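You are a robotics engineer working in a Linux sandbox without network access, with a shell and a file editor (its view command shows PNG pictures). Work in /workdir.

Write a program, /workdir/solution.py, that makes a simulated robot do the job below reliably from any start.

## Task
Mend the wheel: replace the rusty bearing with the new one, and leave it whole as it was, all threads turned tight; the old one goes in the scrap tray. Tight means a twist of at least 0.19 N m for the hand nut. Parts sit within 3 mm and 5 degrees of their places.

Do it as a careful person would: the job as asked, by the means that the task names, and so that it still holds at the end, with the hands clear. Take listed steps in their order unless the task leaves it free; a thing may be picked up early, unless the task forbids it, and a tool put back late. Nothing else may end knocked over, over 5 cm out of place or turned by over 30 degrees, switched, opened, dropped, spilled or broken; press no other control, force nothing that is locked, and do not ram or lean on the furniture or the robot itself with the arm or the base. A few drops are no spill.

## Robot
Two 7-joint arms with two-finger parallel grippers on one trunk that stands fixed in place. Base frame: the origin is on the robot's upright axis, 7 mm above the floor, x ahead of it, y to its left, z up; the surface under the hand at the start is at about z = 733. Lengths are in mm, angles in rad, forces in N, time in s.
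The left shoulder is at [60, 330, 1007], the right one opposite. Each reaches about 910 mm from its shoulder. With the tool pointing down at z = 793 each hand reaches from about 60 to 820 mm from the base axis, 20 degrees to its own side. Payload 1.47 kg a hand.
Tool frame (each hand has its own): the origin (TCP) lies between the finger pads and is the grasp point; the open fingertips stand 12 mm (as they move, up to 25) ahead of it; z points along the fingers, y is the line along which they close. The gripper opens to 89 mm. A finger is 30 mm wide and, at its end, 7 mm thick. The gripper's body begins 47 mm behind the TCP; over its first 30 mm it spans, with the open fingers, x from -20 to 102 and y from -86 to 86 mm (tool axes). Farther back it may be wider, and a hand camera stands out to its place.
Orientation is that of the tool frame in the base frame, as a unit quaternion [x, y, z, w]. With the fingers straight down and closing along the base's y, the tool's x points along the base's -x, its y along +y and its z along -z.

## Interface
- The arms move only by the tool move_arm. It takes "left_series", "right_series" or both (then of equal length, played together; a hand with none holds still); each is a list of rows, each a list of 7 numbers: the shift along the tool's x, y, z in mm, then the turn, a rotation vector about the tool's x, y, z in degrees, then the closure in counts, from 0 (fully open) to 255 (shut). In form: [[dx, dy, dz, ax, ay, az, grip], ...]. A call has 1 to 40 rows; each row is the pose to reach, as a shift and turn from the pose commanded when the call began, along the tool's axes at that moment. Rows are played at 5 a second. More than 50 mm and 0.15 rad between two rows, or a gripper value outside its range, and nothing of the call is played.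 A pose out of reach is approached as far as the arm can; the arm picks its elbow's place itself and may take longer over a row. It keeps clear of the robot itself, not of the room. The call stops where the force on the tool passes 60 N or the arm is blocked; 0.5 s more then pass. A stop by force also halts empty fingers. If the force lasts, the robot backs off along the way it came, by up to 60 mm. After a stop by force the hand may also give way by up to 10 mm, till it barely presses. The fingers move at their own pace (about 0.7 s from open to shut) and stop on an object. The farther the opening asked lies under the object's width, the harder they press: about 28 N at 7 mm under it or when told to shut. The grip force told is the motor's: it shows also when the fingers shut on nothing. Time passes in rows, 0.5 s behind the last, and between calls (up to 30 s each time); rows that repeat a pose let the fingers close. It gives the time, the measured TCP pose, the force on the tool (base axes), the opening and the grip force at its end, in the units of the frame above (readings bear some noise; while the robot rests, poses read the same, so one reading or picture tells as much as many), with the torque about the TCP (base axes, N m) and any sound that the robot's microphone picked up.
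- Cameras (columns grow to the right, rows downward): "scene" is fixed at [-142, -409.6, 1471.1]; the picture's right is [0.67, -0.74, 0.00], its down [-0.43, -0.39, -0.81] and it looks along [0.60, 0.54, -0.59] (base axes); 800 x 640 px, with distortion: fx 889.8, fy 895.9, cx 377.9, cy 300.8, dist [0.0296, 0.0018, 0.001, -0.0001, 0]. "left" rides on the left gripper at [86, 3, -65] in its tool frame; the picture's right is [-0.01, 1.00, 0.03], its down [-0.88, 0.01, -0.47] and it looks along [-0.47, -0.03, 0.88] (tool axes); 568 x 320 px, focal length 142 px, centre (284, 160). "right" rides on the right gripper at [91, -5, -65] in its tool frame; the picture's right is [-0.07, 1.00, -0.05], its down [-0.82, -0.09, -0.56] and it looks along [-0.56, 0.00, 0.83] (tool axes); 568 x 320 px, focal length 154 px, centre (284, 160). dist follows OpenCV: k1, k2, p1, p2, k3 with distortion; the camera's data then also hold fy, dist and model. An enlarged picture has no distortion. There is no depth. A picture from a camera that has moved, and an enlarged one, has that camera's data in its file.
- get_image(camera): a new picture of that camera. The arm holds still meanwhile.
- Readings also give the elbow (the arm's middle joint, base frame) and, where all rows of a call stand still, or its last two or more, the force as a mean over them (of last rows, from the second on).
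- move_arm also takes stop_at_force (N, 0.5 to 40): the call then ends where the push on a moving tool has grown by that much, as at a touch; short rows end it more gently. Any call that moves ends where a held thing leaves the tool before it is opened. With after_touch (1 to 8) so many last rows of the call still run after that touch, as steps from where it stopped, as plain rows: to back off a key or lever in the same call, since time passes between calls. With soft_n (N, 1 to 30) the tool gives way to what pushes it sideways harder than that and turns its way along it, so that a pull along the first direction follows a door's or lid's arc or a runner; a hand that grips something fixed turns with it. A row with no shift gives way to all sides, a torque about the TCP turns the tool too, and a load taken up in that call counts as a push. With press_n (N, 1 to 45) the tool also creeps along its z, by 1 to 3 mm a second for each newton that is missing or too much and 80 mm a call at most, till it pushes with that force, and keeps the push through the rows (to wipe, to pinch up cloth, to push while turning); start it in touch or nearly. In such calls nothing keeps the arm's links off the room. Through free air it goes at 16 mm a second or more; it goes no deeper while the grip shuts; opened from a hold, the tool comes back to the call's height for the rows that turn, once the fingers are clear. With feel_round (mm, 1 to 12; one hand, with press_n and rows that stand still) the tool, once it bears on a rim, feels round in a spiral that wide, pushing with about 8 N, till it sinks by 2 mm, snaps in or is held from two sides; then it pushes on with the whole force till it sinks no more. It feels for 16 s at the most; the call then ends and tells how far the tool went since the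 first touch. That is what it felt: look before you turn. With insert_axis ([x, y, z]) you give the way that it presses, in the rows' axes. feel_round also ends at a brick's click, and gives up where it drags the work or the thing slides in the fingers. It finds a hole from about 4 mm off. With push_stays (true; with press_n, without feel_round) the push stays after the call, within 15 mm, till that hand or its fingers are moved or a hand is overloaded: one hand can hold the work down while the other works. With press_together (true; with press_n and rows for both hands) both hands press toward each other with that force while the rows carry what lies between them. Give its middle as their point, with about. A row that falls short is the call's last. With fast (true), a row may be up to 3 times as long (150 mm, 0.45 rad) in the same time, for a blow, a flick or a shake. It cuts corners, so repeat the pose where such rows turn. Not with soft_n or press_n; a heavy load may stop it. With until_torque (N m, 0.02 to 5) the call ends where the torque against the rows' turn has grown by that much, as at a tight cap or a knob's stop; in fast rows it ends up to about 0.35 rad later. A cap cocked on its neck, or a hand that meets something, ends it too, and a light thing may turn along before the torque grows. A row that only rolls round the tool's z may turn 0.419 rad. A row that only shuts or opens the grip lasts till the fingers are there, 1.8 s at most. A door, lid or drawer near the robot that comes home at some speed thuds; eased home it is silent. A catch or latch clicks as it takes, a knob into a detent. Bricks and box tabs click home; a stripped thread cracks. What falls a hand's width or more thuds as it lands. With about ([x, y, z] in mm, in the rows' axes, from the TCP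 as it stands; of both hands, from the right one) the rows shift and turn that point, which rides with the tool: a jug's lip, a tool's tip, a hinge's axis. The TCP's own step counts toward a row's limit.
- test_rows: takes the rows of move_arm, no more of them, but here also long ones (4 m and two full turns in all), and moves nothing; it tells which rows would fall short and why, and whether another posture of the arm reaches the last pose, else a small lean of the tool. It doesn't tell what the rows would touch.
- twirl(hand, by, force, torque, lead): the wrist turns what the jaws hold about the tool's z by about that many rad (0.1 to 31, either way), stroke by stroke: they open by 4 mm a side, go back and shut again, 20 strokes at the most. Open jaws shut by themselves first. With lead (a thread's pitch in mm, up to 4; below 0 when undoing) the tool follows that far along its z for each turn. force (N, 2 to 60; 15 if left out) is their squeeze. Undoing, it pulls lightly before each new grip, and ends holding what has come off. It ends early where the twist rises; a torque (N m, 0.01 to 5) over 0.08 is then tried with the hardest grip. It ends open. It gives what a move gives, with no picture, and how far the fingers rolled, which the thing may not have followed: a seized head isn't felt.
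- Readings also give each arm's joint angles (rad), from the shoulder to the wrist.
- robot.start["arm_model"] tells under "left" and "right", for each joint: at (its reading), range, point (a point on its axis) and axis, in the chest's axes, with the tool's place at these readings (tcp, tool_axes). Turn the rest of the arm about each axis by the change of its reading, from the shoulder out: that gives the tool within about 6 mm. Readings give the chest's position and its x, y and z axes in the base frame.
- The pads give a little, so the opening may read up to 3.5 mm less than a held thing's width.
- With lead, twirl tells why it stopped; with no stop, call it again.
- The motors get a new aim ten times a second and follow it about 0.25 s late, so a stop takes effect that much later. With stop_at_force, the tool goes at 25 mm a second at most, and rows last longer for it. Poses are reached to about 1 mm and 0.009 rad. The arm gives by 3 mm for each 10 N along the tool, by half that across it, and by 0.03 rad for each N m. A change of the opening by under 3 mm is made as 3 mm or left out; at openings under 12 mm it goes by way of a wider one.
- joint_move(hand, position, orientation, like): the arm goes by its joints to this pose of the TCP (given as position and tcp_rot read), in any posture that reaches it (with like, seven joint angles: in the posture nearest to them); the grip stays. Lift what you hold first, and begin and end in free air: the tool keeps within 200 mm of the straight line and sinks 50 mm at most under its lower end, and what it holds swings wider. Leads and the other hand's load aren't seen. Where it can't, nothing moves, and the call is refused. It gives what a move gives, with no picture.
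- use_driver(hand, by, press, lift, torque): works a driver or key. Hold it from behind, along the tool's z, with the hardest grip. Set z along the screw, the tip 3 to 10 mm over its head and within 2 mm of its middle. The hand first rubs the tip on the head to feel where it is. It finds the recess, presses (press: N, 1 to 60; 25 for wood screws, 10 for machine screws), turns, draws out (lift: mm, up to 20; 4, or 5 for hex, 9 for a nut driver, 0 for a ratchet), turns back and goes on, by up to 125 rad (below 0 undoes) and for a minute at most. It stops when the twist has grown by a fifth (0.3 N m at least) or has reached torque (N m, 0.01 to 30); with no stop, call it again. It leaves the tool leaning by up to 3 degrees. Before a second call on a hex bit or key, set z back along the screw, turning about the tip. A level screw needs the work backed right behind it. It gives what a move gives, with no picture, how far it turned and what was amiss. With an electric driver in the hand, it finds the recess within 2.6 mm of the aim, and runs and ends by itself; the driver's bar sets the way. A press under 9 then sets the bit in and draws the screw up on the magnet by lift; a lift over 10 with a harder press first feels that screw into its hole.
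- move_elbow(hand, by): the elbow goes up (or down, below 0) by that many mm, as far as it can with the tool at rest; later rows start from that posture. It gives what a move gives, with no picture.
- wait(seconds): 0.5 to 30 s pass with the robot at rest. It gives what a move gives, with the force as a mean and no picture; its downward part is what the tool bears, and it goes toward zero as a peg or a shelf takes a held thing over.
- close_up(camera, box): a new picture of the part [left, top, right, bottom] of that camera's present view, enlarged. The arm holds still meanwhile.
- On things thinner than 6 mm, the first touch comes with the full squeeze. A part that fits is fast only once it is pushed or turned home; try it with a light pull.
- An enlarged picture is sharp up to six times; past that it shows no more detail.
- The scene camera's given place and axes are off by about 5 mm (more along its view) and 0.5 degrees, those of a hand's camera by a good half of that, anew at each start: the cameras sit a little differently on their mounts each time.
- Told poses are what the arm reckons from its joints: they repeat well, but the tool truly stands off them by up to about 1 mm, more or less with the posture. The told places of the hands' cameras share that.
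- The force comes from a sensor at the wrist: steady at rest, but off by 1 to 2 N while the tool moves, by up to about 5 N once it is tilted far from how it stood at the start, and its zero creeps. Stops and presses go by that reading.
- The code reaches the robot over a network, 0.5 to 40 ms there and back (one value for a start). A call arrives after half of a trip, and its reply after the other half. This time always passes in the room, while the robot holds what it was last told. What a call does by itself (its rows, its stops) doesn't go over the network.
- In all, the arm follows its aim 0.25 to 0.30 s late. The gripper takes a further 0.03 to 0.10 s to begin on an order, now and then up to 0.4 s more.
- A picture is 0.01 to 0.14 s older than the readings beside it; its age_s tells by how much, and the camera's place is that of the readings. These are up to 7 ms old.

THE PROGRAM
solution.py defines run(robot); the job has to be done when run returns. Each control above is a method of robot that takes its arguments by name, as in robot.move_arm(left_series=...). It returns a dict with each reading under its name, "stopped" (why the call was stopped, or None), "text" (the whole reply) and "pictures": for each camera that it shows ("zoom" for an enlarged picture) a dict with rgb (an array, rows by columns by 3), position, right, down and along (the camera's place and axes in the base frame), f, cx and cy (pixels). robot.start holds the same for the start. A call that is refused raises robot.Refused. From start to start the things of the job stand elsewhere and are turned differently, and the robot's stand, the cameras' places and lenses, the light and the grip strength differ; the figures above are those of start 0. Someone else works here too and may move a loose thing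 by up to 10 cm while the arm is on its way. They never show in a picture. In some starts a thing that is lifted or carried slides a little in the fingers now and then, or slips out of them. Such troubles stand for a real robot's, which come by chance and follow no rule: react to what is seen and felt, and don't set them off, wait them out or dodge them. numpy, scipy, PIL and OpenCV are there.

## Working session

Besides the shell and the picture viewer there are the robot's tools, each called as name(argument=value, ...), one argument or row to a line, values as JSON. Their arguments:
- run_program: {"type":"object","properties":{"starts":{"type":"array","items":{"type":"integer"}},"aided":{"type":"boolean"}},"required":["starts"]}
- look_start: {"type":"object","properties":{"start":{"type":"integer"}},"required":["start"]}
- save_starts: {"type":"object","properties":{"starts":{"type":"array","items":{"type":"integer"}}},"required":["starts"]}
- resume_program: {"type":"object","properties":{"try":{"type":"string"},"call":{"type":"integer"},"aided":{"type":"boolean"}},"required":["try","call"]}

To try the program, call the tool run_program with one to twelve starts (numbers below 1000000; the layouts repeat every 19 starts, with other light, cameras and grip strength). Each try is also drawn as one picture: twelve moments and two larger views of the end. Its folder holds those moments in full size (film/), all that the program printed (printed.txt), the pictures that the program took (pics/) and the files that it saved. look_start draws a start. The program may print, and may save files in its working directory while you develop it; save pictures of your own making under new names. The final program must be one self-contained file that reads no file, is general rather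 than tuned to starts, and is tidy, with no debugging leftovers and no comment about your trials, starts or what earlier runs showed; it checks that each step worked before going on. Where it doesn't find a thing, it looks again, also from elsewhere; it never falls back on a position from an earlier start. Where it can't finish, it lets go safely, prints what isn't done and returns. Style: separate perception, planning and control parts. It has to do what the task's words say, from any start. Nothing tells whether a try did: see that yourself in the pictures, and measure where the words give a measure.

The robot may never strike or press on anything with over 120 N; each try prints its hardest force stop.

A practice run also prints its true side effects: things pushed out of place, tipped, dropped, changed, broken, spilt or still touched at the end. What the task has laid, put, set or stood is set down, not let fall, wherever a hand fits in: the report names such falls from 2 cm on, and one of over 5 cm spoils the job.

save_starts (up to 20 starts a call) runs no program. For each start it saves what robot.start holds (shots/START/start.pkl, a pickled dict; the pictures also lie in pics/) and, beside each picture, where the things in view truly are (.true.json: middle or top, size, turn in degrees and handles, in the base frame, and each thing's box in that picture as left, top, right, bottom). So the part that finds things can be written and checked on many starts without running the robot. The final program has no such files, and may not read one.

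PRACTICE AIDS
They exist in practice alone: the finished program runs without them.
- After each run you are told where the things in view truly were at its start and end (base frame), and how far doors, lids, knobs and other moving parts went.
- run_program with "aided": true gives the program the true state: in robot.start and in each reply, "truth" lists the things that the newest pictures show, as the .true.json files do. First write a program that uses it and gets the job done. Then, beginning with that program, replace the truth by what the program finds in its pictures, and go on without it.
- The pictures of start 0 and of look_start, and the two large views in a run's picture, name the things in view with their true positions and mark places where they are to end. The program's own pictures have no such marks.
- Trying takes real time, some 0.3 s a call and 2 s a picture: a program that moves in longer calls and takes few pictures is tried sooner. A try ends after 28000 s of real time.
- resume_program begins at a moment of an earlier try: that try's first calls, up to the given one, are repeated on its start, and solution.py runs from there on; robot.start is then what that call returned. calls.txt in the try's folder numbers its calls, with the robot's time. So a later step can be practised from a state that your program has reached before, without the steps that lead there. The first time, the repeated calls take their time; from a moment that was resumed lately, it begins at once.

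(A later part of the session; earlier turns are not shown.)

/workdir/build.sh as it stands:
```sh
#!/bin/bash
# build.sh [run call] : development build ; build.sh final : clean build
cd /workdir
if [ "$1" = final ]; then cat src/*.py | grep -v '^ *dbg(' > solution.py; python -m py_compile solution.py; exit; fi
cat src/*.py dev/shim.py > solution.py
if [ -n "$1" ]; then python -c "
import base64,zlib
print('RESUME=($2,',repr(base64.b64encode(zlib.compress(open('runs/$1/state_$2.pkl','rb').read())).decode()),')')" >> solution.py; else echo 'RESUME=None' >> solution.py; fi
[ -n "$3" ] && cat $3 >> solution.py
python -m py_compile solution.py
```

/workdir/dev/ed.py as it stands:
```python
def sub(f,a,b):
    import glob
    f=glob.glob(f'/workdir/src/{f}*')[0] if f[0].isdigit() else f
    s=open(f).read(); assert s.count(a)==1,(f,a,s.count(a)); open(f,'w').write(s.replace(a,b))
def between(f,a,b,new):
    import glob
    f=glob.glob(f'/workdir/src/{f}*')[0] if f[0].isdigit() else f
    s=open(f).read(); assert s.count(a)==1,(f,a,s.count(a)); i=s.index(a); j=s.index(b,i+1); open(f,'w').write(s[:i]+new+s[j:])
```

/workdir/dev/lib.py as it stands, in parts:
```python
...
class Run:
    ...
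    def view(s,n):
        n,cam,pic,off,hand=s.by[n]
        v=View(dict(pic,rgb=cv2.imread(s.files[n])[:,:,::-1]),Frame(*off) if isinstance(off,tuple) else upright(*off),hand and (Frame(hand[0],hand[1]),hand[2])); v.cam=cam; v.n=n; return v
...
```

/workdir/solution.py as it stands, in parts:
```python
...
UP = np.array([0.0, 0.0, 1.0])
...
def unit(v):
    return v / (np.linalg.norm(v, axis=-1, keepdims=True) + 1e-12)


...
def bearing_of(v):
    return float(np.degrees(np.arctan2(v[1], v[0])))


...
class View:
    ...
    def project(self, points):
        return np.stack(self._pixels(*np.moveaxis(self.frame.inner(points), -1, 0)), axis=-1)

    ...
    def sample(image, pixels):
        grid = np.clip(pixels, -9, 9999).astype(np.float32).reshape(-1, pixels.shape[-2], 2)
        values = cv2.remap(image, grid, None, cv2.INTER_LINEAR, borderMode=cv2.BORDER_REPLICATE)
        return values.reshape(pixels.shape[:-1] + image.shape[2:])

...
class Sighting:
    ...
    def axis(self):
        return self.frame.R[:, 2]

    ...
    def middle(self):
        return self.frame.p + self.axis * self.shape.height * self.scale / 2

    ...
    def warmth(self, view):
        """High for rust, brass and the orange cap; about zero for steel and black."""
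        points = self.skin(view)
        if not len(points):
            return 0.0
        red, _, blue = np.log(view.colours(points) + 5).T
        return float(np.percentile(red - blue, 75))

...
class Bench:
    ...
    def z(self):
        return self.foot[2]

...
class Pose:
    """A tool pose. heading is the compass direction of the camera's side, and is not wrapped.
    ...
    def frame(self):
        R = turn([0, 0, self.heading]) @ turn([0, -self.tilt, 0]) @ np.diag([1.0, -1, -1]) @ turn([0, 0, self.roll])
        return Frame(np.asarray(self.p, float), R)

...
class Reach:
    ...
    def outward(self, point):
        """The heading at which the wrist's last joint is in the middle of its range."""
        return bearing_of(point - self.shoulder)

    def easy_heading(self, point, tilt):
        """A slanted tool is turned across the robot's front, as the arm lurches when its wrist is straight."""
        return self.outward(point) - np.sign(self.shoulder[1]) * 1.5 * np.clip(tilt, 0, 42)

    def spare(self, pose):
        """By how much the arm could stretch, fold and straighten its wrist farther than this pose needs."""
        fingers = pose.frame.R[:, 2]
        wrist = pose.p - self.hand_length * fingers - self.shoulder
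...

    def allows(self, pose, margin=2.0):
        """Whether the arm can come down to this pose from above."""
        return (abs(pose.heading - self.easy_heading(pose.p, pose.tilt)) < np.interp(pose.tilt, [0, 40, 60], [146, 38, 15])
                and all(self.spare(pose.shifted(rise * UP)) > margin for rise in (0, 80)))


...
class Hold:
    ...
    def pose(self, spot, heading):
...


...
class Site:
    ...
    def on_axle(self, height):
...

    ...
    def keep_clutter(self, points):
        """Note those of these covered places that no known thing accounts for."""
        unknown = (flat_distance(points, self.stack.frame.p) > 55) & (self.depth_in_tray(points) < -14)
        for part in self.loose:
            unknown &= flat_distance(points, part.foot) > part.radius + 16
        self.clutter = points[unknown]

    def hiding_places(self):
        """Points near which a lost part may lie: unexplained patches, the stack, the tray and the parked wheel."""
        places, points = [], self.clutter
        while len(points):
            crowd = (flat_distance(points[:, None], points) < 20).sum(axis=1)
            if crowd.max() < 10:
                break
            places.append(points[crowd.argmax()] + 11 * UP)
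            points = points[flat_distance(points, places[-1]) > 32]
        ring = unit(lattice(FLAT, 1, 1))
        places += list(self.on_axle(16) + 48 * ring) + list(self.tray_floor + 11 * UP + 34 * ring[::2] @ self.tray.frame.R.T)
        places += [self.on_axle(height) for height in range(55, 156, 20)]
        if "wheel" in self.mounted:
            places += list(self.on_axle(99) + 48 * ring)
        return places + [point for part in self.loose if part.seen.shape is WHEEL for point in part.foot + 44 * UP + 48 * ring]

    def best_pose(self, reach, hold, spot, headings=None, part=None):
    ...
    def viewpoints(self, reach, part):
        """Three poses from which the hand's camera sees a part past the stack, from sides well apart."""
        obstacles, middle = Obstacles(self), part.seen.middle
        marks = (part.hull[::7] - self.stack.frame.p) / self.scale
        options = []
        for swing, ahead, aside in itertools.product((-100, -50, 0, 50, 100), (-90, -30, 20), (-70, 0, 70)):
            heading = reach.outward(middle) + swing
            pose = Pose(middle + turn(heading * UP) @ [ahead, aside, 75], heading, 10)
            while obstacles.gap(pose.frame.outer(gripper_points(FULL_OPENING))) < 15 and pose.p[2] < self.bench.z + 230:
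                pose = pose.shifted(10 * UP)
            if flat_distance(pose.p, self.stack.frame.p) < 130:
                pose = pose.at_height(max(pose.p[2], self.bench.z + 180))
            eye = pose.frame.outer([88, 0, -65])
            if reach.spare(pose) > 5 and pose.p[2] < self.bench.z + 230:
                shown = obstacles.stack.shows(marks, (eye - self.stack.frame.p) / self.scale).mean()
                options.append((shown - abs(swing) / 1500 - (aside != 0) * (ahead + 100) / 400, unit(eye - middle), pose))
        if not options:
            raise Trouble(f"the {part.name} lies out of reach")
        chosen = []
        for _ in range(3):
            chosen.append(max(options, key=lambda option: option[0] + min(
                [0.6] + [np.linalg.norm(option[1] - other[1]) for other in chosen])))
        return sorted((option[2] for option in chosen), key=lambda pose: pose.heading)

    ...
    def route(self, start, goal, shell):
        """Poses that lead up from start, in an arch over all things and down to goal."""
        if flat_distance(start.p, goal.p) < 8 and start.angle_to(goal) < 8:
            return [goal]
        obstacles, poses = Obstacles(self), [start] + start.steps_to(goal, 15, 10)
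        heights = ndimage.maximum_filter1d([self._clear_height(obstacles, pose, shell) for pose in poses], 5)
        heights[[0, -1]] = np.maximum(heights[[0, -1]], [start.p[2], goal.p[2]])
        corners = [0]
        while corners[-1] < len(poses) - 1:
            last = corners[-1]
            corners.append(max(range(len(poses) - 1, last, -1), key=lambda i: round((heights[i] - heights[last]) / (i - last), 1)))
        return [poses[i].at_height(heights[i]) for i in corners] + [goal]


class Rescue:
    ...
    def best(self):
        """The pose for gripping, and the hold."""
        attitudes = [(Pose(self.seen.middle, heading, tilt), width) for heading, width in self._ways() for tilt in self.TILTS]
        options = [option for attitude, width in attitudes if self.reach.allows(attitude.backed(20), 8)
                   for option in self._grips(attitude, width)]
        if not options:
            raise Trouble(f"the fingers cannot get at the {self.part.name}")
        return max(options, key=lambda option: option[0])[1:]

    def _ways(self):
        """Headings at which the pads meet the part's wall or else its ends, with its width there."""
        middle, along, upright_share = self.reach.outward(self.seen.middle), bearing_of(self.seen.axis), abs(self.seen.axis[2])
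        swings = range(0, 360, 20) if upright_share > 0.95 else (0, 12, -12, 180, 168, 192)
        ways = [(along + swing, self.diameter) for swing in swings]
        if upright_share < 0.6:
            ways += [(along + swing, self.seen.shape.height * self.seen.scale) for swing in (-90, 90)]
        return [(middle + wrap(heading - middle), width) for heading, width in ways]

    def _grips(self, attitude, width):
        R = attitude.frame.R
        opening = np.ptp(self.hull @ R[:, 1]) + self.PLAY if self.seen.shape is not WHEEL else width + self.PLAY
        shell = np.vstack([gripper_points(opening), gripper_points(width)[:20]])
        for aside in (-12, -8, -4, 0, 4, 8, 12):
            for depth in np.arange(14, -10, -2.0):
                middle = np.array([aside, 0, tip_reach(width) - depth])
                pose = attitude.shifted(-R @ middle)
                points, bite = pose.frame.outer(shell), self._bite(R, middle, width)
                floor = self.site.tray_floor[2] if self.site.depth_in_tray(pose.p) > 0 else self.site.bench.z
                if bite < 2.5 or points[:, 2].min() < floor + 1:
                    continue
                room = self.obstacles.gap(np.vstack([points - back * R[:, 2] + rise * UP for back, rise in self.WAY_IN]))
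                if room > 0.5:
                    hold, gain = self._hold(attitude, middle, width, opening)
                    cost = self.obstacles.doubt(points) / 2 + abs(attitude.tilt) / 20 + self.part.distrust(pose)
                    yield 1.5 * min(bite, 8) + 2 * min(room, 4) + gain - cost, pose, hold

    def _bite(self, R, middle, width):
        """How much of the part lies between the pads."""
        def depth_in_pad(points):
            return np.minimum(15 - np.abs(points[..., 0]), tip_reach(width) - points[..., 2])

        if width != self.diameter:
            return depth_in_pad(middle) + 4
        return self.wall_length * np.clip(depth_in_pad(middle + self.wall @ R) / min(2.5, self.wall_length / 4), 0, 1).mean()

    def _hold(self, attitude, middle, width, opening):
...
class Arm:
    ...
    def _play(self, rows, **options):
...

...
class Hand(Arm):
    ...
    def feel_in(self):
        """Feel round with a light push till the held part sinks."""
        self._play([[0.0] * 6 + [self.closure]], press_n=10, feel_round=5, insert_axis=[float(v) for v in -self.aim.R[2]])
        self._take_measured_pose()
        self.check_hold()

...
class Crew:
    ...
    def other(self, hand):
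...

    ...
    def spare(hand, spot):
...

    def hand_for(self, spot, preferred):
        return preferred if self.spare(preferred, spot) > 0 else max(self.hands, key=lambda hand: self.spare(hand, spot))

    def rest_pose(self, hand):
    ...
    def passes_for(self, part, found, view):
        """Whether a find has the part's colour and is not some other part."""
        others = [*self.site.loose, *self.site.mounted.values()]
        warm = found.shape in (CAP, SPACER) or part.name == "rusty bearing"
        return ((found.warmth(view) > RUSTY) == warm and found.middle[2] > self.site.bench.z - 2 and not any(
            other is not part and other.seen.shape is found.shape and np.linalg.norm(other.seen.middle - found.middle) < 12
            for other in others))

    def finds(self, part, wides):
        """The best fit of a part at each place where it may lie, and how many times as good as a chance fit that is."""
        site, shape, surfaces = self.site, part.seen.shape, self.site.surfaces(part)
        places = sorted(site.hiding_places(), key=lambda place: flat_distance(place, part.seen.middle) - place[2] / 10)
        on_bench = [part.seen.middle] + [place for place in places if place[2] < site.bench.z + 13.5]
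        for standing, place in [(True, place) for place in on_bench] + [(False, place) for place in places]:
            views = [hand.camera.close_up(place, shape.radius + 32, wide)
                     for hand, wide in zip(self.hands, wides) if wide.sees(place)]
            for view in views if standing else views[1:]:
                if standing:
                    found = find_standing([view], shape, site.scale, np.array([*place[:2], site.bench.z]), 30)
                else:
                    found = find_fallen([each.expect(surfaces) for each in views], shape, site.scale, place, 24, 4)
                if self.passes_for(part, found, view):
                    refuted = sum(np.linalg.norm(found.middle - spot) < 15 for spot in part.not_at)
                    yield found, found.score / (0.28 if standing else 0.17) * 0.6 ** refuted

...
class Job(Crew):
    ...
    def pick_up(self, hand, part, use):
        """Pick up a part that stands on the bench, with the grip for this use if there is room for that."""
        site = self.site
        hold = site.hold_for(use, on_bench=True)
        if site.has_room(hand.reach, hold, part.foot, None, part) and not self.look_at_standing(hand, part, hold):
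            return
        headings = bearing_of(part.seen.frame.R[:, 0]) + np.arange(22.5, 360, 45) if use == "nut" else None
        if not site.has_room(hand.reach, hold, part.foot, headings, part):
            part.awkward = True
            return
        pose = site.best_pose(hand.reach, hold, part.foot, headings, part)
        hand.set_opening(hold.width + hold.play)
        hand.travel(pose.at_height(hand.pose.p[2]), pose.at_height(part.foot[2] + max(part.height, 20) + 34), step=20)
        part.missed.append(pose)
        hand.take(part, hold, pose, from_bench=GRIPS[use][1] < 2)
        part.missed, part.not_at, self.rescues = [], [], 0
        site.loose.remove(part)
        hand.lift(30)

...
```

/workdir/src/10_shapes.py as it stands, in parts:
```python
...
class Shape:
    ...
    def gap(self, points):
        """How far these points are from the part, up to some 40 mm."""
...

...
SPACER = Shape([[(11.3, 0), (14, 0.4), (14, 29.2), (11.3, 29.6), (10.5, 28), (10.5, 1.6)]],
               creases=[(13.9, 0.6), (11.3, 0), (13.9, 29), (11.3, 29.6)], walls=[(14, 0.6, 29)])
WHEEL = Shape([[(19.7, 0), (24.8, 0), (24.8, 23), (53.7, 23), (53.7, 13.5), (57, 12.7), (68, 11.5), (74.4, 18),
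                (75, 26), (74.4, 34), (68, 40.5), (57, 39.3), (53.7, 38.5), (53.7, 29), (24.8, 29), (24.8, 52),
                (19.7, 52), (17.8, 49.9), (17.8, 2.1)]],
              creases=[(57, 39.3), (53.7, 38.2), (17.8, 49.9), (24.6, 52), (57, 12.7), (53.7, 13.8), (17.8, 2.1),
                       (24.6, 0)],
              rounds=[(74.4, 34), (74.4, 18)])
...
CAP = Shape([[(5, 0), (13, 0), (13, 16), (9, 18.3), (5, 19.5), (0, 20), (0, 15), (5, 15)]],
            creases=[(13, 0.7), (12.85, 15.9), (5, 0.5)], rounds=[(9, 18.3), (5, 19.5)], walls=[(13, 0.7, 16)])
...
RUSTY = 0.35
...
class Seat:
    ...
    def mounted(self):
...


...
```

```bash
cd /workdir; cat src/12_bench.py; sed -n 1,300p src/11_view.py
```

```text
# ======================================================================================
# Perception: the bench and what lies on it
# ======================================================================================

def stands_out(colours, usable, cell):
    """Which cells of a top view differ from the bench's speckled surface in colour, or lie within an outline."""
    tones = tones_of(cv2.GaussianBlur(colours, (0, 0), 2.2 / cell))
    u, v = np.meshgrid(*(np.linspace(-1, 1, n) for n in usable.shape), indexing="ij")
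    terms = np.dstack([np.ones_like(u), u, v, u * u, u * v, v * v])
    limits = np.array([0.24, 0.11, 0.06])
    odd = (np.abs(tones - np.median(tones[usable], axis=0)) / limits).max(axis=2)
    for _ in range(3):
        plain = usable & (odd < 0.6)
        odd = (np.abs(tones - terms @ np.linalg.lstsq(terms[plain], tones[plain], rcond=None)[0]) / limits).max(axis=2)
    slopes = np.linalg.norm(np.gradient(tones * [1, 2, 3], axis=(0, 1)), axis=(0, 3))
    outlined = ndimage.binary_closing((slopes > 2.8 * np.median(slopes[usable])) & usable, np.ones((3, 3)))
    return (ndimage.binary_opening((odd > 1) & usable, np.ones((3, 3)))
            | ndimage.binary_erosion(ndimage.binary_fill_holes(outlined), np.ones((5, 5))))


class Bench:
    """The bench top: its height, and its outline as far back as the leaflet."""
    CELL, SPAN = 2.5, 520.0

    def __init__(self, views, foot):
        self.foot = np.array(foot, float)
        ticks = np.arange(-self.SPAN, self.SPAN + 1, self.CELL)
        self.offsets = np.dstack([*np.meshgrid(ticks, ticks, indexing="ij"), np.zeros((len(ticks),) * 2)])
        self.sides = self._find_sides(views)

    @property
    def z(self):
        return self.foot[2]

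    @property
    def cells(self):
        return self.foot + self.offsets

    def depth_inside(self, points):
        return np.min([distance - (points - self.foot) @ normal for normal, distance in self.sides], axis=0)

    def _find_sides(self, views):
        """Left, front, right and leaflet side: straight edges that fall together in all top views."""
        slopes = []
        for view in views:
            seen = ndimage.binary_erosion(view.sees(self.cells), iterations=4)
            seen &= np.linalg.norm(self.offsets, axis=2) < self.SPAN
            logs = np.log(cv2.GaussianBlur(view.colours(self.cells), (0, 0), 1.2) + 6)
            tones = np.dstack([logs.mean(axis=2), 3 * (logs[..., 1] - logs[..., 2]), 3 * (logs[..., 1] - logs[..., 0])])
            slopes.append((self.offsets[seen][:, :2], np.stack(np.gradient(tones, axis=(0, 1)), axis=-1)[seen]))
        bins = int(self.SPAN / self.CELL) + 1

        def profile(angle):
            normal = turn([0, 0, angle])[:2, 0]
            tangent = normal[::-1] * [1, -1]
            strengths = []
            for offsets, slope in slopes:
                near = (np.abs(offsets @ tangent) < 200) & (offsets @ normal > 90)
                index = (offsets[near] @ normal / self.CELL).astype(int)
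                across, along = slope[near] @ normal, slope[near] @ tangent
                steps = across / np.sqrt((across ** 2 + 4 * along ** 2).sum(axis=1, keepdims=True) + 0.012 ** 2)
                count = np.bincount(index, minlength=bins)
                mean = np.linalg.norm([np.bincount(index, step, bins) for step in steps.T], axis=0) / (count + 15)
                strengths.append(ndimage.maximum_filter1d(mean, 3))
            return np.sort(strengths, axis=0)[-2] + 0.3 * np.mean(strengths, axis=0)

        def side(angle, strength):
            return turn([0, 0, angle])[:, 0], self.CELL * (np.argmax(strength > 0.75 * strength.max()) + 1)

        def frame_strength(back):
            return sum(profile(back + quarter).max() for quarter in (90, 180, 270))

        back = max(np.arange(-60, 61, 3.0), key=frame_strength)
        back = max(back + np.arange(-2, 2.1, 1.0), key=frame_strength)
        back = max((a for a in back + np.array([-90, 0, 90]) if abs(a) < 75), key=lambda a: self._clutter(slopes, a))
        leaflet = max(back + np.arange(-14, 15, 1.0), key=lambda angle: profile(angle)[:int(320 / self.CELL)].max())
        return [side(angle, profile(angle)) for angle in (back + 90, back + 180, back + 270, leaflet)]

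    @staticmethod
    def _clutter(slopes, angle):
        """How much print shows beyond the wheel in that direction."""
        normal = turn([0, 0, angle])[:2, 0]
        busy = [np.linalg.norm(slope[(np.abs(offsets @ (normal[::-1] * [1, -1])) < 150) & (offsets @ normal > 170)
                                     & (offsets @ normal < 330), 0], axis=1) > 0.04 for offsets, slope in slopes]
        return np.concatenate(busy).mean()

    def _behind_stack(self, view, girth):
        eye = view.frame.p - self.foot
        return np.any([np.linalg.norm((self.offsets + (eye - self.offsets) * z / eye[2])[..., :2], axis=2) < r
                       for r, z in ((girth, 65), (girth, 90), (28, 115), (15, 145))], axis=0)

    def covered(self, views, girth):
        """The cells that differ from the bare bench, or that no view shows. girth is the stack's radius."""
        inside = self.depth_inside(self.cells) > 8
        votes = np.zeros(inside.shape, int)
        for view in views:
            seen = view.sees(self.cells) & inside & ~self._behind_stack(view, girth)
            marks = ndimage.binary_dilation(stands_out(view.colours(self.cells), seen, self.CELL), iterations=2)
            votes += np.where(ndimage.binary_fill_holes(marks), 2, -3) * seen
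        return inside & (votes >= 0)


def spot_tray(views, places):
    """The likeliest pose of the tray's square rim, with its middle at one of the places."""
    rim = places.mean(axis=0)
    guesses = []
    for size, yaw in itertools.product((101, 109, 117), np.arange(0, 90, 6.0)):
        R = turn([0, 0, yaw])
        points, along = rim + size * TRAY.points @ R.T, TRAY.along @ R.T
        scores = np.mean([view.agreement(points, along, places - rim, 2.2) for view in views], axis=0)
        guesses.append(Sighting(TRAY, Frame(places[scores.argmax()], R), size, float(scores.max())))
    return max(guesses, key=lambda guess: guess.score)


def best_of(views, fits):
    """The fit that accounts for the most edges, less those that it claims in vain."""
    return max(fits, key=lambda fit: fit.score + sum(
        (match.weights - 0.3)[match.shown].sum() for match in Match.all_in(views, fit, 0.7)) / (50 * len(views)))


def poses_about(shape, scale, middle, leans):
    """A part with its middle at a point and its axis leaning by each of these angles, all round."""
    turns = [turn(way * UP) @ turn([0, lean, 0]) @ turn(spin * UP)
             for lean in leans if lean <= 90 or shape in (CAP, BEARING)
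             for way in np.linspace(0, 360, int(20 * np.sin(np.radians(lean))) + 1, endpoint=False)
             for spin in ((0, 11, 22, 34) if shape is NUT else (0,))]
    return [Sighting(shape, Frame(middle - R[:, 2] * scale * shape.height / 2, R), scale) for R in turns]


def find_standing(views, shape, scale, spot, reach):
    """The best fit of a part that stands on either end within reach of a spot."""
    guesses = poses_about(shape, scale, spot + scale * shape.height / 2 * UP, (0, 180))
    guesses = scan(views, guesses, lattice(FLAT, reach, 2.0), 1.1)[:3]
    guesses = scan(views, guesses, lattice(FLAT, 4, 1.0), 0.7)
    return best_of(views, [refine(views, guess, FLAT, [UP]) for guess in guesses])


def find_fallen(views, shape, scale, middle, reach, tries):
    """The best fit of a part that lies in any way within reach of a point, in views that know what to expect."""
    shifts = (lattice(FLAT, reach, 3.0)[:, None] + lattice([UP], 12, 3.0)).reshape(-1, 3)
    likely = np.ones(len(shifts))
    for view in views:
        size = int(1.5 * shape.radius * view.pixels_per_mm(middle)) + 1
        strange, shown = view.probe(cv2.blur(view.strange, (size, size)), middle[None], shifts)
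        likely = np.minimum(likely, np.where(shown, strange, 1)[:, 0])
    shifts = shifts[likely >= min(0.6 * likely.max(), 0.2)]
    guesses = scan(views, poses_about(shape, scale, middle, range(0, 181, 18)), shifts, 1.5)
    guesses = scan(views, guesses[:tries ** 2], lattice(np.eye(3), 3, 1.0), 0.7)
    unlike = [guess for i, guess in enumerate(guesses) if sum(guess.axis @ other.axis > 0.85 for other in guesses[:i]) < 2]
    return best_of(views, [refine(views, guess, np.eye(3), np.eye(3), reaches=(2.5, 1.8, 1.2, 0.8))
                           for guess in unlike[:tries]])


def find_on_axle(view, stack, name, below):
    """The fit of the topmost part on the axle; its frame is as far off the stack's as the part is off its seat."""
    seat = SEATS[name]
    shape = Shape.joined([seat.mounted], screens=[built_up(below)])
    guesses = [replace(stack, shape=shape).turned(a * UP) for a in (range(0, 45, 5) if seat.shape is NUT else [0])]
    turns = [UP] * (seat.shape is NUT)
    if seat.shape is WASHER:
        return refine([view], scan([view], guesses, lattice(FLAT, 6, 1.0), 0.7)[0], FLAT)
    guess = scan([view], guesses, np.arange(-2, AXLE.height - seat.foot, 0.5)[:, None] * UP, 0.7)[0]
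    found = refine([view], guess, [UP], turns, reaches=(1.2, 0.8, 0.6))
    return found if found.score > 0.6 else refine([view], found, np.eye(3), np.eye(3))


def find_in_hand(view, guess):
    """The fit of a held part where it was gripped, and its best fit anywhere between the pads."""
    x, y, z = view.hand[0].R.T
    slid = scan([view], [guess.turned(a * y) for a in range(-18, 19, 6)], lattice([x, z], 9, 1.0), 0.7)[0]
    return refine([view], guess, [x, y, z], reaches=(0.8, 0.6)), refine([view], slid, [x, y, z], [y])


# ======================================================================================
# Perception: pictures, and fitting shapes to them
# ======================================================================================

def tones_of(rgb):
    """Brightness, warmth and greenness, on a logarithmic scale."""
    logs = np.log(rgb + 6)
    return np.stack([logs.mean(axis=-1), logs[..., 0] - logs[..., 2], logs[..., 1] - logs.mean(axis=-1)], axis=-1)


class View:
    """A picture with its camera. mount is the camera's true pose in its told one.

    hand is the tool frame and the opening of the gripper that the camera rides on. Once the view has been
    told what to expect, depth is each pixel's distance and strange how unlike its colour is to that.
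    """

    def __init__(self, picture, mount=upright(0, 0, 0), hand=None):
        axes = np.column_stack([picture[key] for key in ("right", "down", "along")])
        self.told = Frame(np.asarray(picture["position"], float), axes)
        self.frame = self.told @ mount
        self.focal = float(picture["f"]), float(picture.get("fy", picture["f"]))
        self.centre = float(picture["cx"]) - 0.5, float(picture["cy"]) - 0.5
        self.bend = [float(k) for k in picture.get("dist", (0, 0))[:2]]
        self.rgb = np.asarray(picture["rgb"], np.float32)
        self.size = np.array(self.rgb.shape[1::-1])
        self.lab = cv2.cvtColor(self.rgb / 255, cv2.COLOR_RGB2Lab)
        self.smooth = cv2.GaussianBlur(self.lab, (0, 0), 0.9)
        self.hand = hand
        self.depth = self.strange = None
        self._fields = {}

    def _pixels(self, x, y, z):
        x, y = x / np.maximum(z, 1), y / np.maximum(z, 1)
        if any(self.bend):
            r2 = np.minimum(x * x + y * y, 1)
            x, y = np.stack([x, y]) * (1 + self.bend[0] * r2 + self.bend[1] * r2 ** 2)
        return x * self.focal[0] + self.centre[0], y * self.focal[1] + self.centre[1]

    def project(self, points):
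        return np.stack(self._pixels(*np.moveaxis(self.frame.inner(points), -1, 0)), axis=-1)

    def pixels_per_mm(self, point):
        return self.focal[0] / max(self.frame.inner(point)[2], 20.0)

    def frames(self, pixels):
        return ((pixels > 1) & (pixels < self.size - 2)).all(axis=-1)

    def sees(self, points):
        """Which points lie in the picture and not behind the camera's own gripper."""
        seen = self.frames(self.project(points))
        if self.hand:
            tool, opening = self.hand
            half, tip = opening / 2, tip_reach(opening)
            eye = tool.inner(self.frame.p)
            rays = tool.inner(points) - eye + 1e-9
            for box in ([(-17, half, tip - 50), (17, half + 11, tip + 1)],
                        [(-17, -half - 11, tip - 50), (17, -half, tip + 1)],
                        [(-22, -half - 45, -120), (22, half + 45, tip - 42)]):
                ends = np.stack([(np.array(corner) - eye) / rays for corner in box])
                enter, leave = ends.min(axis=0).max(axis=-1), ends.max(axis=0).min(axis=-1)
                seen = seen & ~((enter < leave) & (enter > 0) & (enter < 1))
        return seen

    def expect(self, surfaces):
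        """Take note of the known things, given as evenly coloured surfaces of four-cornered faces."""
        faces, materials = np.vstack(surfaces), np.repeat(np.arange(len(surfaces)), [len(faces) for faces in surfaces])
        distances, corners = self.frame.inner(faces)[..., 2], self.project(faces)
        shown = (distances.min(axis=1) > 20) & ((corners.max(axis=1) > 0) & (corners.min(axis=1) < self.size)).all(axis=1)
        canvas = np.full((*self.rgb.shape[:2], 2), (0, 9999), np.float32)
        for i in sorted(np.flatnonzero(shown), key=lambda i: -distances[i].mean()):
            cv2.fillConvexPoly(canvas, np.round(corners[i]).astype(np.int32), (int(materials[i]), distances[i].max()))
        tones, odd = tones_of(cv2.GaussianBlur(self.rgb, (0, 0), 1.5)), np.zeros(canvas.shape[:2], np.float32)
        for material in np.unique(canvas[..., 0]):
            area = canvas[..., 0] == material
            odd[area] = np.linalg.norm((tones[area] - np.median(tones[area], axis=0)) / [0.5, 0.2, 0.13], axis=1)
        self.depth, self.strange = canvas[..., 1].copy(), odd ** 4 / (1 + odd ** 4)
        return self

    def probe(self, image, points, shifts):
        """For each shift of the points: the image's values there, and which of them nothing expected hides."""
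        x, y, z = np.float32(self.frame.inner(points).T[:, None]) + np.float32((shifts @ self.frame.R).T[..., None])
        maps = self._pixels(x, y, z)
        shown = np.ones(z.shape, bool) if self.depth is None else z < cv2.remap(self.depth, *maps, cv2.INTER_NEAREST) + 2
        return cv2.remap(image, *maps, cv2.INTER_LINEAR), shown

    @staticmethod
    def sample(image, pixels):
        grid = np.clip(pixels, -9, 9999).astype(np.float32).reshape(-1, pixels.shape[-2], 2)
        values = cv2.remap(image, grid, None, cv2.INTER_LINEAR, borderMode=cv2.BORDER_REPLICATE)
        return values.reshape(pixels.shape[:-1] + image.shape[2:])

    def colours(self, points):
        return self.sample(self.rgb, self.project(points))

    def edge_field(self, blur):
        """Each pixel's edge direction as a doubled angle, weak and strong edges counting alike."""
        blur = round(max(blur, 0.7), 1)
        if blur not in self._fields:
            lab = cv2.GaussianBlur(self.lab, (0, 0), blur)
            gx, gy = (cv2.Sobel(lab, cv2.CV_32F, *order) * (blur / 8) for order in ((1, 0), (0, 1)))
            xx, yy, xy = (gx * gx).sum(axis=-1), (gy * gy).sum(axis=-1), (gx * gy).sum(axis=-1)
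            self._fields[blur] = np.dstack([xx - yy, 2 * xy]) / (xx + yy + 1.0)[..., None]
        return self._fields[blur]

    def normals(self, points, along):
        t = unit(self.project(points + 0.1 * along) - self.project(points))
        return np.stack([t[..., 1], -t[..., 0]], axis=-1)

    def agreement(self, points, along, shifts, blur):
        """How well the picture's edges run along these edges, for each of their shifts (-1 to 1)."""
        if len(points) < 12:
            return np.zeros(len(shifts))
        if (len(shifts) > 400 or blur > 1.2) and len(points) > 120:
            points, along = points[::len(points) // 60], along[::len(points) // 60]
        edges = self.edge_field(blur * self.pixels_per_mm(points.mean(axis=0)))
        n = self.normals(points, along)
        doubled = np.stack([n[:, 0] ** 2 - n[:, 1] ** 2, 2 * n[:, 0] * n[:, 1]], axis=-1)
        weights = np.ones(len(points)) if self.depth is None else np.exp(4 * doubled @ doubled.T).sum(axis=1) ** -0.7
        scores = []
        for batch in np.array_split(shifts, len(shifts) // 2000 + 1):
            values, shown = self.probe(edges, points, batch)
            agreed = sum((values[..., i] * shown) @ np.float32(doubled[:, i] * weights) for i in (0, 1))
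            scores.append(agreed / (0.4 * weights.sum() + 0.6 * (shown @ np.float32(weights))))
        return np.concatenate(scores)


class Match:
    """A shape's edge points, each paired with the picture's edge that lies within reach mm across it."""

    def __init__(self, view, points, along, reach):
        self.view, self.points = view, points
        self.pixels_per_mm = view.pixels_per_mm(points.mean(axis=0))
        self.normals = view.normals(points, along)
        span = max(2.0, reach * self.pixels_per_mm)
        steps = np.linspace(-span, span, 2 * int(2 * span) + 1)
        n = self.normals[:, None]
        line = view.project(points)[:, None] + n * steps[:, None]
        across, beside = (np.linalg.norm(view.sample(view.smooth, line + d) - view.sample(view.smooth, line - d), axis=-1)
                          for d in (n, n[..., ::-1] * [1, -1]))
        peaks = np.zeros(across.shape, bool)
        peaks[:, 1:-1] = (across[:, 1:-1] >= across[:, :-2]) & (across[:, 1:-1] > across[:, 2:])
        strength = np.maximum(across - beside, 0) * peaks
        best = np.arange(len(points)), (np.sqrt(strength) * np.exp(-(steps / span) ** 2)).argmax(axis=1)
        self.shown = view.probe(view.rgb, points, np.zeros((1, 3)))[1][0]
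        self.pixels, self.weights = line[best], self.shown * strength[best] ** 2 / (strength[best] ** 2 + 9.0)

    @staticmethod
    def all_in(views, guess, reach):
        edges = [(view, *guess.edges(view)) for view in views]
        return [Match(view, points, along, reach) for view, points, along in edges if len(points) >= 12]

    def misfit(self, points):
        return self.weights * ((self.view.project(points) - self.pixels) * self.normals).sum(axis=1) / self.pixels_per_mm


@dataclass(frozen=True)
class Sighting:
    """A shape at a pose and size, and how well pictures bear that out."""
    shape: object
    frame: Frame
    scale: float
    score: float = 0.0

    @property
    def axis(self):
        return self.frame.R[:, 2]

    @property
    def middle(self):
        return self.frame.p + self.axis * self.shape.height * self.scale / 2

    def edges(self, view):
        points, along = self.shape.outline(self.frame.inner(view.frame.p) / self.scale)
        points, along = self.frame.outer(points * self.scale), along @ self.frame.R.T
        seen = view.frames(view.project(points)) if self.shape is FINGERS else view.sees(points)
        return points[seen], along[seen]

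    def skin(self, view):
        points = self.frame.outer(self.shape.skin(self.frame.inner(view.frame.p) / self.scale) * self.scale)
        return points[view.sees(points)]

    def rating(self, view, shifts, blur):
        """The edges' agreement at each shift, marked down where the view shows just what it expects."""
        scores = view.agreement(*self.edges(view), shifts, blur)
        if view.depth is None or not scores.any():
            return scores
        skin = np.vstack([self.middle, self.skin(view)])
        strange, shown = view.probe(view.strange, skin[::len(skin) // 30 + 1], shifts)
        return scores * np.minimum(0.5 + (strange * shown).sum(axis=1) / (shown.sum(axis=1) + 1), 1)

    def warmth(self, view):
        """High for rust, brass and the orange cap; about zero for steel and black."""
        points = self.skin(view)
        if not len(points):
            return 0.0
        red, _, blue = np.log(view.colours(points) + 5).T
        return float(np.percentile(red - blue, 75))

    def turned(self, vector):
        """The same, turned about its middle."""
        R = turn(vector)
        return replace(self, frame=Frame(self.middle + R @ (self.frame.p - self.middle), R @ self.frame.R))


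def lattice(axes, reach, step):
    """Shifts on a grid along the given axes, up to reach either way."""
    ticks = np.arange(-int(reach / step), int(reach / step) + 1) * step
    return np.array(list(itertools.product(ticks, repeat=len(axes)))) @ np.array(axes, float)


def scan(views, guesses, shifts, blur):
    """Each guess at its best shift, the best first."""
    found = []
    for guess in guesses:
        scores = np.mean([guess.rating(view, shifts, blur) for view in views], axis=0)
        found.append(replace(guess, frame=guess.frame.shifted(shifts[scores.argmax()]), score=float(scores.max())))
    return sorted(found, key=lambda sighting: -sighting.score)


def scored(views, guess):
    scores = [guess.rating(view, np.zeros((1, 3)), 0.4)[0] for view in views]
    return replace(guess, score=float(np.mean(scores)))


def refine(views, guess, shifts=(), turns=(), resize=False, reaches=(1.8, 1.2, 0.8, 0.6)):
    """Pull a guess onto the pictures' edges; it may shift along and turn about the given axes."""
    shifts, turns = np.reshape(shifts, (-1, 3)), np.reshape(turns, (-1, 3))
    a, b = len(shifts), len(shifts) + len(turns)
    for reach in reaches:
        matches = Match.all_in(views, guess, reach)
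        if not matches:
            break
        origin = guess.frame.p

        def carry(points, x):
            return origin + x[:a] @ shifts + (1 + x[b:].sum() / 50) * (points - origin) @ turn(x[a:b] @ turns).T

        def misfit(x):
            return np.concatenate([0.03 * x] + [match.misfit(carry(match.points, x)) for match in matches])

        x = least_squares(misfit, np.zeros(b + resize), loss="cauchy", f_scale=reach / 4, max_nfev=15).x
        guess = replace(guess, frame=Frame(carry(origin, x), turn(x[a:b] @ turns) @ guess.frame.R),
                        scale=guess.scale * (1 + x[b:].sum() / 50))
    return scored(views, guess)


def mount_from_fingers(views):
    """The error of a hand camera's told place, from where its own open fingers show."""
    tool = views[0].hand[0]
    guess = scan(views, [Sighting(FINGERS, tool, 1.0)], lattice(np.eye(3), 9, 1.2), 0.7)[0]
    fingers = refine(views, guess, np.eye(3), reaches=(1.0, 0.7, 0.5))
    if fingers.score < 0.6:
        raise Trouble("the fingers do not show against what is behind them")
    return views[0].told.inverse() @ views[0].frame.shifted(tool.p - fingers.frame.p)


def mount_from_stack(finger_views, stack_views, stack, mount):
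    """A hand camera's whole pose error. With several views, the place and size of the stack are fitted too."""
    fingers = Sighting(FINGERS, finger_views[0].hand[0], 1.0)

    def remount(x):
        for view in finger_views + stack_views:
            view.frame = view.told @ Frame(x[:3], turn(x[3:6]))
        return replace(stack, frame=upright(x[6], x[7], stack.frame.p[2]), scale=x[8] / 100) if len(x) > 6 else stack

    x = np.array([*mount.p, 0, 0, 0] + [*stack.frame.p[:2], 100 * stack.scale] * (len(stack_views) > 1))
    for reach in (1.8, 1.2, 0.8, 0.6):
        before = scan(stack_views, [remount(x)], lattice(FLAT, 12 * (reach > 1.5), 1.0), 1.0)[0]
        on_fingers, on_stack = Match.all_in(finger_views, fingers, 0.6), Match.all_in(stack_views, before, reach)

        def misfit(x):
            now = remount(x)
            return np.concatenate([0.5 * x[3:6]] + [match.misfit(match.points) for match in on_fingers] + [
                match.misfit(now.frame.p + (match.points - before.frame.p) * now.scale / before.scale)
                for match in on_stack])

        x = least_squares(misfit, x, loss="soft_l1", f_scale=reach / 6, max_nfev=20).x
    return Frame(x[:3], turn(x[3:6])), scored(stack_views, remount(x))


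def spot_wheel(views):
    """A first, rough foot of the axle: a green disc in a dark tyre under an orange cap."""
    feet = np.array(list(itertools.product(range(250, 860, 7), range(-450, 451, 7), (722, 739, 756))), float)
    disc, tyre = Shape.circle(43, 83)[0][::9], Shape.circle(64, 90)[0][::9]
    total = np.zeros(len(feet))
    for view in views:
        rgb = cv2.GaussianBlur(view.rgb, (0, 0), 1.0) / np.median(view.rgb, axis=(0, 1))
        red, green, blue = np.log(rgb + 0.05).transpose(2, 0, 1)
        likeness = [np.clip((green - red) / 0.3, 0, 1), np.clip((-0.3 - np.maximum(red, green)) / 0.3, 0, 1),
                    np.clip((red - blue - 0.4) / 0.6, 0, 1)]
        for batch in np.array_split(np.arange(len(feet)), 4):
            parts = []
            for image, points in zip(likeness, (disc, tyre, np.array([[0, 0, 140.0]]))):
                pixels = view.project(feet[batch, None] + points)
                parts.append((view.sample(image.astype(np.float32), pixels) * view.frames(pixels)).mean(axis=1))
            total[batch] += parts[0] * parts[1] * (1 + parts[2])
    return feet[total.argmax()]
```

```bash
cd /workdir; cat > /tmp/e.py <<'E'
exec(open('/workdir/dev/ed.py').read())
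sub('11','''        shown = (distances.min(axis=1) > 20) & ((corners.max(axis=1) > 0) & (corners.min(axis=1) < self.size)).all(axis=1)
''','''        framed = ((corners.max(axis=1) > 0) & (corners.min(axis=1) < self.size)).all(axis=1)
        shown = framed & (distances.min(axis=1) > 20)
''')
sub('11','''        shown = np.ones(z.shape, bool) if self.depth is None else z < cv2.remap(self.depth, *maps, cv2.INTER_NEAREST) + 2
        return cv2.remap(image, *maps, cv2.INTER_LINEAR), shown
''','''        depth = np.inf if self.depth is None else cv2.remap(self.depth, *maps, cv2.INTER_NEAREST)
        return cv2.remap(image, *maps, cv2.INTER_LINEAR), z < depth + 2
''')
sub('11','''        across, beside = (np.linalg.norm(view.sample(view.smooth, line + d) - view.sample(view.smooth, line - d), axis=-1)
                          for d in (n, n[..., ::-1] * [1, -1]))
''','''        across, beside = np.linalg.norm([view.sample(view.smooth, line + d) - view.sample(view.smooth, line - d)
                                         for d in (n, n[..., ::-1] * [1, -1])], axis=-1)
''')
sub('11','''        return self.weights * ((self.view.project(points) - self.pixels) * self.normals).sum(axis=1) / self.pixels_per_mm
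''','''        across = ((self.view.project(points) - self.pixels) * self.normals).sum(axis=1)
        return self.weights * across / self.pixels_per_mm
''')
sub('12','''    unlike = [guess for i, guess in enumerate(guesses) if sum(guess.axis @ other.axis > 0.85 for other in guesses[:i]) < 2]
''','''    unlike = [guess for i, guess in enumerate(guesses)
              if sum(guess.axis @ other.axis > 0.85 for other in guesses[:i]) < 2]
''')
sub('20','''        return (abs(pose.heading - self.easy_heading(pose.p, pose.tilt)) < np.interp(pose.tilt, [0, 40, 60], [146, 38, 15])
''','''        most_swing = np.interp(pose.tilt, [0, 40, 60], [146, 38, 15])
        return (abs(pose.heading - self.easy_heading(pose.p, pose.tilt)) < most_swing
''')
sub('21','''        places += list(self.on_axle(16) + 48 * ring) + list(self.tray_floor + 11 * UP + 34 * ring[::2] @ self.tray.frame.R.T)
''','''        places += list(self.on_axle(16) + 48 * ring)
        places += list(self.tray_floor + 11 * UP + 34 * ring[::2] @ self.tray.frame.R.T)
''')
sub('21','''        return places + [point for part in self.loose if part.seen.shape is WHEEL for point in part.foot + 44 * UP + 48 * ring]
''','''        for part in self.loose:
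            if part.seen.shape is WHEEL:
                places += list(part.foot + 44 * UP + 48 * ring)
        return places
''')
sub('21','''                options.append((shown - abs(swing) / 1500 - (aside != 0) * (ahead + 100) / 400, unit(eye - middle), pose))
''','''                cost = abs(swing) / 1500 + (aside != 0) * (ahead + 100) / 400
                options.append((shown - cost, unit(eye - middle), pose))
''')
sub('21','''            corners.append(max(range(len(poses) - 1, last, -1), key=lambda i: round((heights[i] - heights[last]) / (i - last), 1)))
''','''            ahead = range(len(poses) - 1, last, -1)
            corners.append(max(ahead, key=lambda i: round((heights[i] - heights[last]) / (i - last), 1)))
''')
sub('21','''        attitudes = [(Pose(self.seen.middle, heading, tilt), width) for heading, width in self._ways() for tilt in self.TILTS]
''','''        attitudes = [(Pose(self.seen.middle, heading, tilt), width)
                     for heading, width in self._ways() for tilt in self.TILTS]
''')
sub('21','''        middle, along, upright_share = self.reach.outward(self.seen.middle), bearing_of(self.seen.axis), abs(self.seen.axis[2])
''','''        middle = self.reach.outward(self.seen.middle)
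        along, upright_share = bearing_of(self.seen.axis), abs(self.seen.axis[2])
''')
sub('21','''                room = self.obstacles.gap(np.vstack([points - back * R[:, 2] + rise * UP for back, rise in self.WAY_IN]))
''','''                way_in = np.vstack([points - back * R[:, 2] + rise * UP for back, rise in self.WAY_IN])
                room = self.obstacles.gap(way_in)
''')
sub('21','''        return self.wall_length * np.clip(depth_in_pad(middle + self.wall @ R) / min(2.5, self.wall_length / 4), 0, 1).mean()
''','''        between = np.clip(depth_in_pad(middle + self.wall @ R) / min(2.5, self.wall_length / 4), 0, 1)
        return self.wall_length * between.mean()
''')
sub('31','''        self._play([[0.0] * 6 + [self.closure]], press_n=10, feel_round=5, insert_axis=[float(v) for v in -self.aim.R[2]])
''','''        down = [float(v) for v in -self.aim.R[2]]
        self._play([[0.0] * 6 + [self.closure]], press_n=10, feel_round=5, insert_axis=down)
''')
sub('40','''        return preferred if self.spare(preferred, spot) > 0 else max(self.hands, key=lambda hand: self.spare(hand, spot))
''','''        if self.spare(preferred, spot) > 0:
            return preferred
        return max(self.hands, key=lambda hand: self.spare(hand, spot))
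''')
between('40','''        others = [*self.site.loose, *self.site.mounted.values()]''','''
    def finds''','''        site = self.site
        alike = [other.seen.middle for other in (*site.loose, *site.mounted.values())
                 if other is not part and other.seen.shape is found.shape]
        warm = found.shape in (CAP, SPACER) or part.name == "rusty bearing"
        return ((found.warmth(view) > RUSTY) == warm and found.middle[2] > site.bench.z - 2
                and all(np.linalg.norm(middle - found.middle) > 12 for middle in alike))
''')
E
python /tmp/e.py; ./build.sh final; python dev/names.py solution.py; awk 'length>120' solution.py; sed -n 1,134p src/10_shapes.py; sed -n 155,190p src/10_shapes.py;  ./build.sh
```

```text
unused eye in outline
never used: []
unknown attrs: ['Refused']
long lines: 0
# ======================================================================================
# Perception: what the parts look like
# ======================================================================================

def quads(grid):
    """The four-cornered faces between the points of a grid."""
    return np.stack([grid[:-1, :-1], grid[:-1, 1:], grid[1:, 1:], grid[1:, :-1]], axis=2).reshape(-1, 4, 3)


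class Shape:
    """A turned part about its z axis, at its drawn size, with its foot at z = 0.

    sections are its closed (r, z) outlines. creases are the circles (r, z) that show as edges.
    rounds show only where the view grazes them. walls (r, z from, z to) show as straight outlines.
    One more number makes a crease or a wall wavy.
    """
    GRAIN = 0.25
    LOBES = 8
    STEPS = np.cumsum(np.linspace(0.4, 3.0, 90))

    def __init__(self, sections, creases, rounds=(), walls=()):
        self.sections = [np.array(section, float) for section in sections]
        self.creases = [(*crease, 0.0)[:3] for crease in creases]
        self.rounds, self.walls = list(rounds), [(*wall, 0.0)[:4] for wall in walls]
        self.radius, self.height = np.vstack(self.sections).max(axis=0)
        solid = np.zeros((int(self.height / self.GRAIN) + 6, int(self.radius / self.GRAIN) + 4), np.uint8)
        for section in self.sections:
            cv2.fillPoly(solid, [np.round(section / self.GRAIN + [0, 2]).astype(np.int32)], 1)
        self.solid = cv2.erode(solid, np.ones((5, 5), np.uint8)) > 0

    def moved(self, foot, flipped=False):
        """The same part with its lower end at another height, perhaps upside down."""
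        def at(z):
            return foot + (self.height - z if flipped else z)
        return Shape([[(r, at(z)) for r, z in section] for section in self.sections],
                     [(r, at(z), wave) for r, z, wave in self.creases],
                     [(r, at(z)) for r, z in self.rounds],
                     [(r, at(a), at(b), wave) for r, a, b, wave in self.walls])

    @staticmethod
    def joined(shown, screens=()):
        """Parts on one axis as one shape. screens hide edges but show none of their own."""
        return Shape([section for shape in (*shown, *screens) for section in shape.sections],
                     [crease for shape in shown for crease in shape.creases],
                     [circle for shape in shown for circle in shape.rounds],
                     [wall for shape in shown for wall in shape.walls])

    @cached_property
    def hull(self):
        return np.vstack([self.circle(r, z)[0] for section in self.sections for r, z in section])

    @cached_property
    def surfaces(self):
        """Each ring-shaped surface, as small faces with four corners."""
        a = np.linspace(0, 2 * np.pi, 24 + int(self.radius / 2))
        strips = []
        for section in self.sections:
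            for start, end in zip(section, np.roll(section, -1, axis=0)):
                r, z = np.linspace(start, end, int(np.linalg.norm(end - start) / 6) + 2).T[..., None]
                strips.append(quads(np.stack([r * np.cos(a), r * np.sin(a), z + 0 * a], axis=-1)))
        return strips

    @cached_property
    def _gaps(self):
        return ndimage.distance_transform_edt(~np.pad(self.solid, (0, 160)), self.GRAIN) - 0.5

    def gap(self, points):
        """How far these points are from the part, up to some 40 mm."""
        cells = np.array([points[:, 2] + 0.5, np.hypot(points[:, 0], points[:, 1])]) / self.GRAIN
        return ndimage.map_coordinates(self._gaps, cells, order=0, mode="nearest")

    def _meets(self, points, directions, steps):
        q = points[:, None] + directions[:, None] * steps[:, None]
        rows = np.clip(q[..., 2] / self.GRAIN + 2.5, 0, self.solid.shape[0] - 1).astype(int)
        cols = np.minimum(np.hypot(q[..., 0], q[..., 1]) / self.GRAIN + 0.5, self.solid.shape[1] - 1)
        return self.solid[rows, cols.astype(int)].any(axis=1)

    def shows(self, points, eye):
        farthest = np.linalg.norm(points, axis=1).max(initial=0) + np.hypot(self.radius, self.height)
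        return ~self._meets(points, unit(eye - points), self.STEPS[self.STEPS < farthest])

    @classmethod
    @cache
    def circle(cls, r, z, wave=0.0, count=None):
        count = count or (96 if wave else int(np.clip(3 * r, 28, 110)))
        a = np.linspace(0, 2 * np.pi, count, endpoint=False) + np.array([[0.0], [1e-3]])
        radius = r + wave * np.cos(cls.LOBES * a)
        points = np.stack([radius * np.cos(a), radius * np.sin(a), np.full_like(a, z)], axis=-1)
        return points[0], unit(points[1] - points[0])

    def outline(self, eye):
        """Points on the edges that show from eye, and the edges' directions there."""
        pieces = [self.circle(*crease) for crease in self.creases]
        for r, z in self.rounds:
            points, along = self.circle(r, z)
            grazed = ~self._meets(points, unit(points - eye), self.STEPS[:18])
            pieces.append((points[grazed], along[grazed]))
        for r, low, high, wave in self.walls:
            ring, along = self.circle(r, 0, wave, 360)
            facing = np.cross(along, eye - ring)[:, 2] > 0
            line = np.linspace(low * UP, high * UP, int(abs(high - low) / 2) + 3)[1:-1]
            pieces += [(point + line, 0 * line + UP) for point in ring[facing != np.roll(facing, 1)]]
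        points, along = (np.vstack(column) for column in zip(*pieces))
        shown = self.shows(points, eye)
        return points[shown], along[shown]

    @cached_property
    def _skin(self):
        section = self.sections[0]
        rings = [a + (b - a) * t for a, b in zip(section, np.roll(section, -1, axis=0))
                 for t in np.linspace(0, 1, int(np.linalg.norm(b - a) / 2.5) + 2)[1:-1]]
        points = np.vstack([self.circle(r, z)[0] for r, z in rings])
        return points[np.linspace(0, len(points) - 1, 200).astype(int)]

    def skin(self, eye):
        """Points on the first section's surface that show from eye."""
        return self._skin[self.shows(self._skin, eye)]


class Wires:
    """A shape that is given by straight edges alone."""

    def __init__(self, segments, spacing):
        ends = np.array(segments, float)
        runs = [np.linspace(a, b, max(3, int(np.linalg.norm(b - a) / spacing))) for a, b in ends]
        self.points = np.vstack(runs)
        self.along = np.vstack([np.tile(unit(run[-1] - run[0]), (len(run), 1)) for run in runs])

    def outline(self, eye):
        return self.points, self.along


BEARING = Shape([[(11.3, 0), (21.2, 0), (22, 0.8), (22, 9), (17.4, 9), (17.4, 17.8), (15.4, 20), (11.3, 20),
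                  (10.4, 18.9), (10.4, 1.2)]],
FINGERS = Wires([[(x0, side * y0, z0), (x1, side * y1, z1)] for side in (-1, 1) for (x0, y0, z0), (x1, y1, z1) in [
    ((15, 47.2, 10.8), (15, 50.8, 10.8)), ((11, 44.4, 11.2), (-11, 44.4, 11.2)),
    ((-14.9, 44.4, 6), (-14.9, 44.4, -20)), ((15, 51.75, 9), (15, 51.75, -2))]], spacing=0.5)
TRAY = Wires([np.array([(0.5, -0.4, 0), (0.5, 0.4, 0)]) @ turn([0, 0, a]) for a in (0, 90, 180, 270)], spacing=0.06)
TRAY_HEIGHT, TRAY_FLOOR = 30.0, 4.0
RUSTY = 0.35


@dataclass(frozen=True)
class Seat:
    """A place in the stack: the part's shape, its foot's height over the bench, which way up it sits."""
    name: str
    shape: Shape
    foot: float
    flipped: bool = False

    @property
    def mounted(self):
        return self.shape.moved(self.foot, self.flipped)


SEATS = {seat.name: seat for seat in (
    Seat("lower bearing", BEARING, 45), Seat("spacer", SPACER, 65), Seat("wheel", WHEEL, 54),
    Seat("upper bearing", BEARING, 95, True), Seat("washer", WASHER, 115), Seat("nut", NUT, 119.5),
    Seat("cap", CAP, 133))}
WHOLE_STACK = Shape.joined([AXLE] + [seat.mounted for seat in SEATS.values() if seat.shape is not NUT],
                           screens=[SEATS["nut"].mounted])


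@cache
def built_up(names):
    """The axle with the parts of these seats on it."""
    return Shape.joined([AXLE] + [SEATS[name].mounted for name in names])
```

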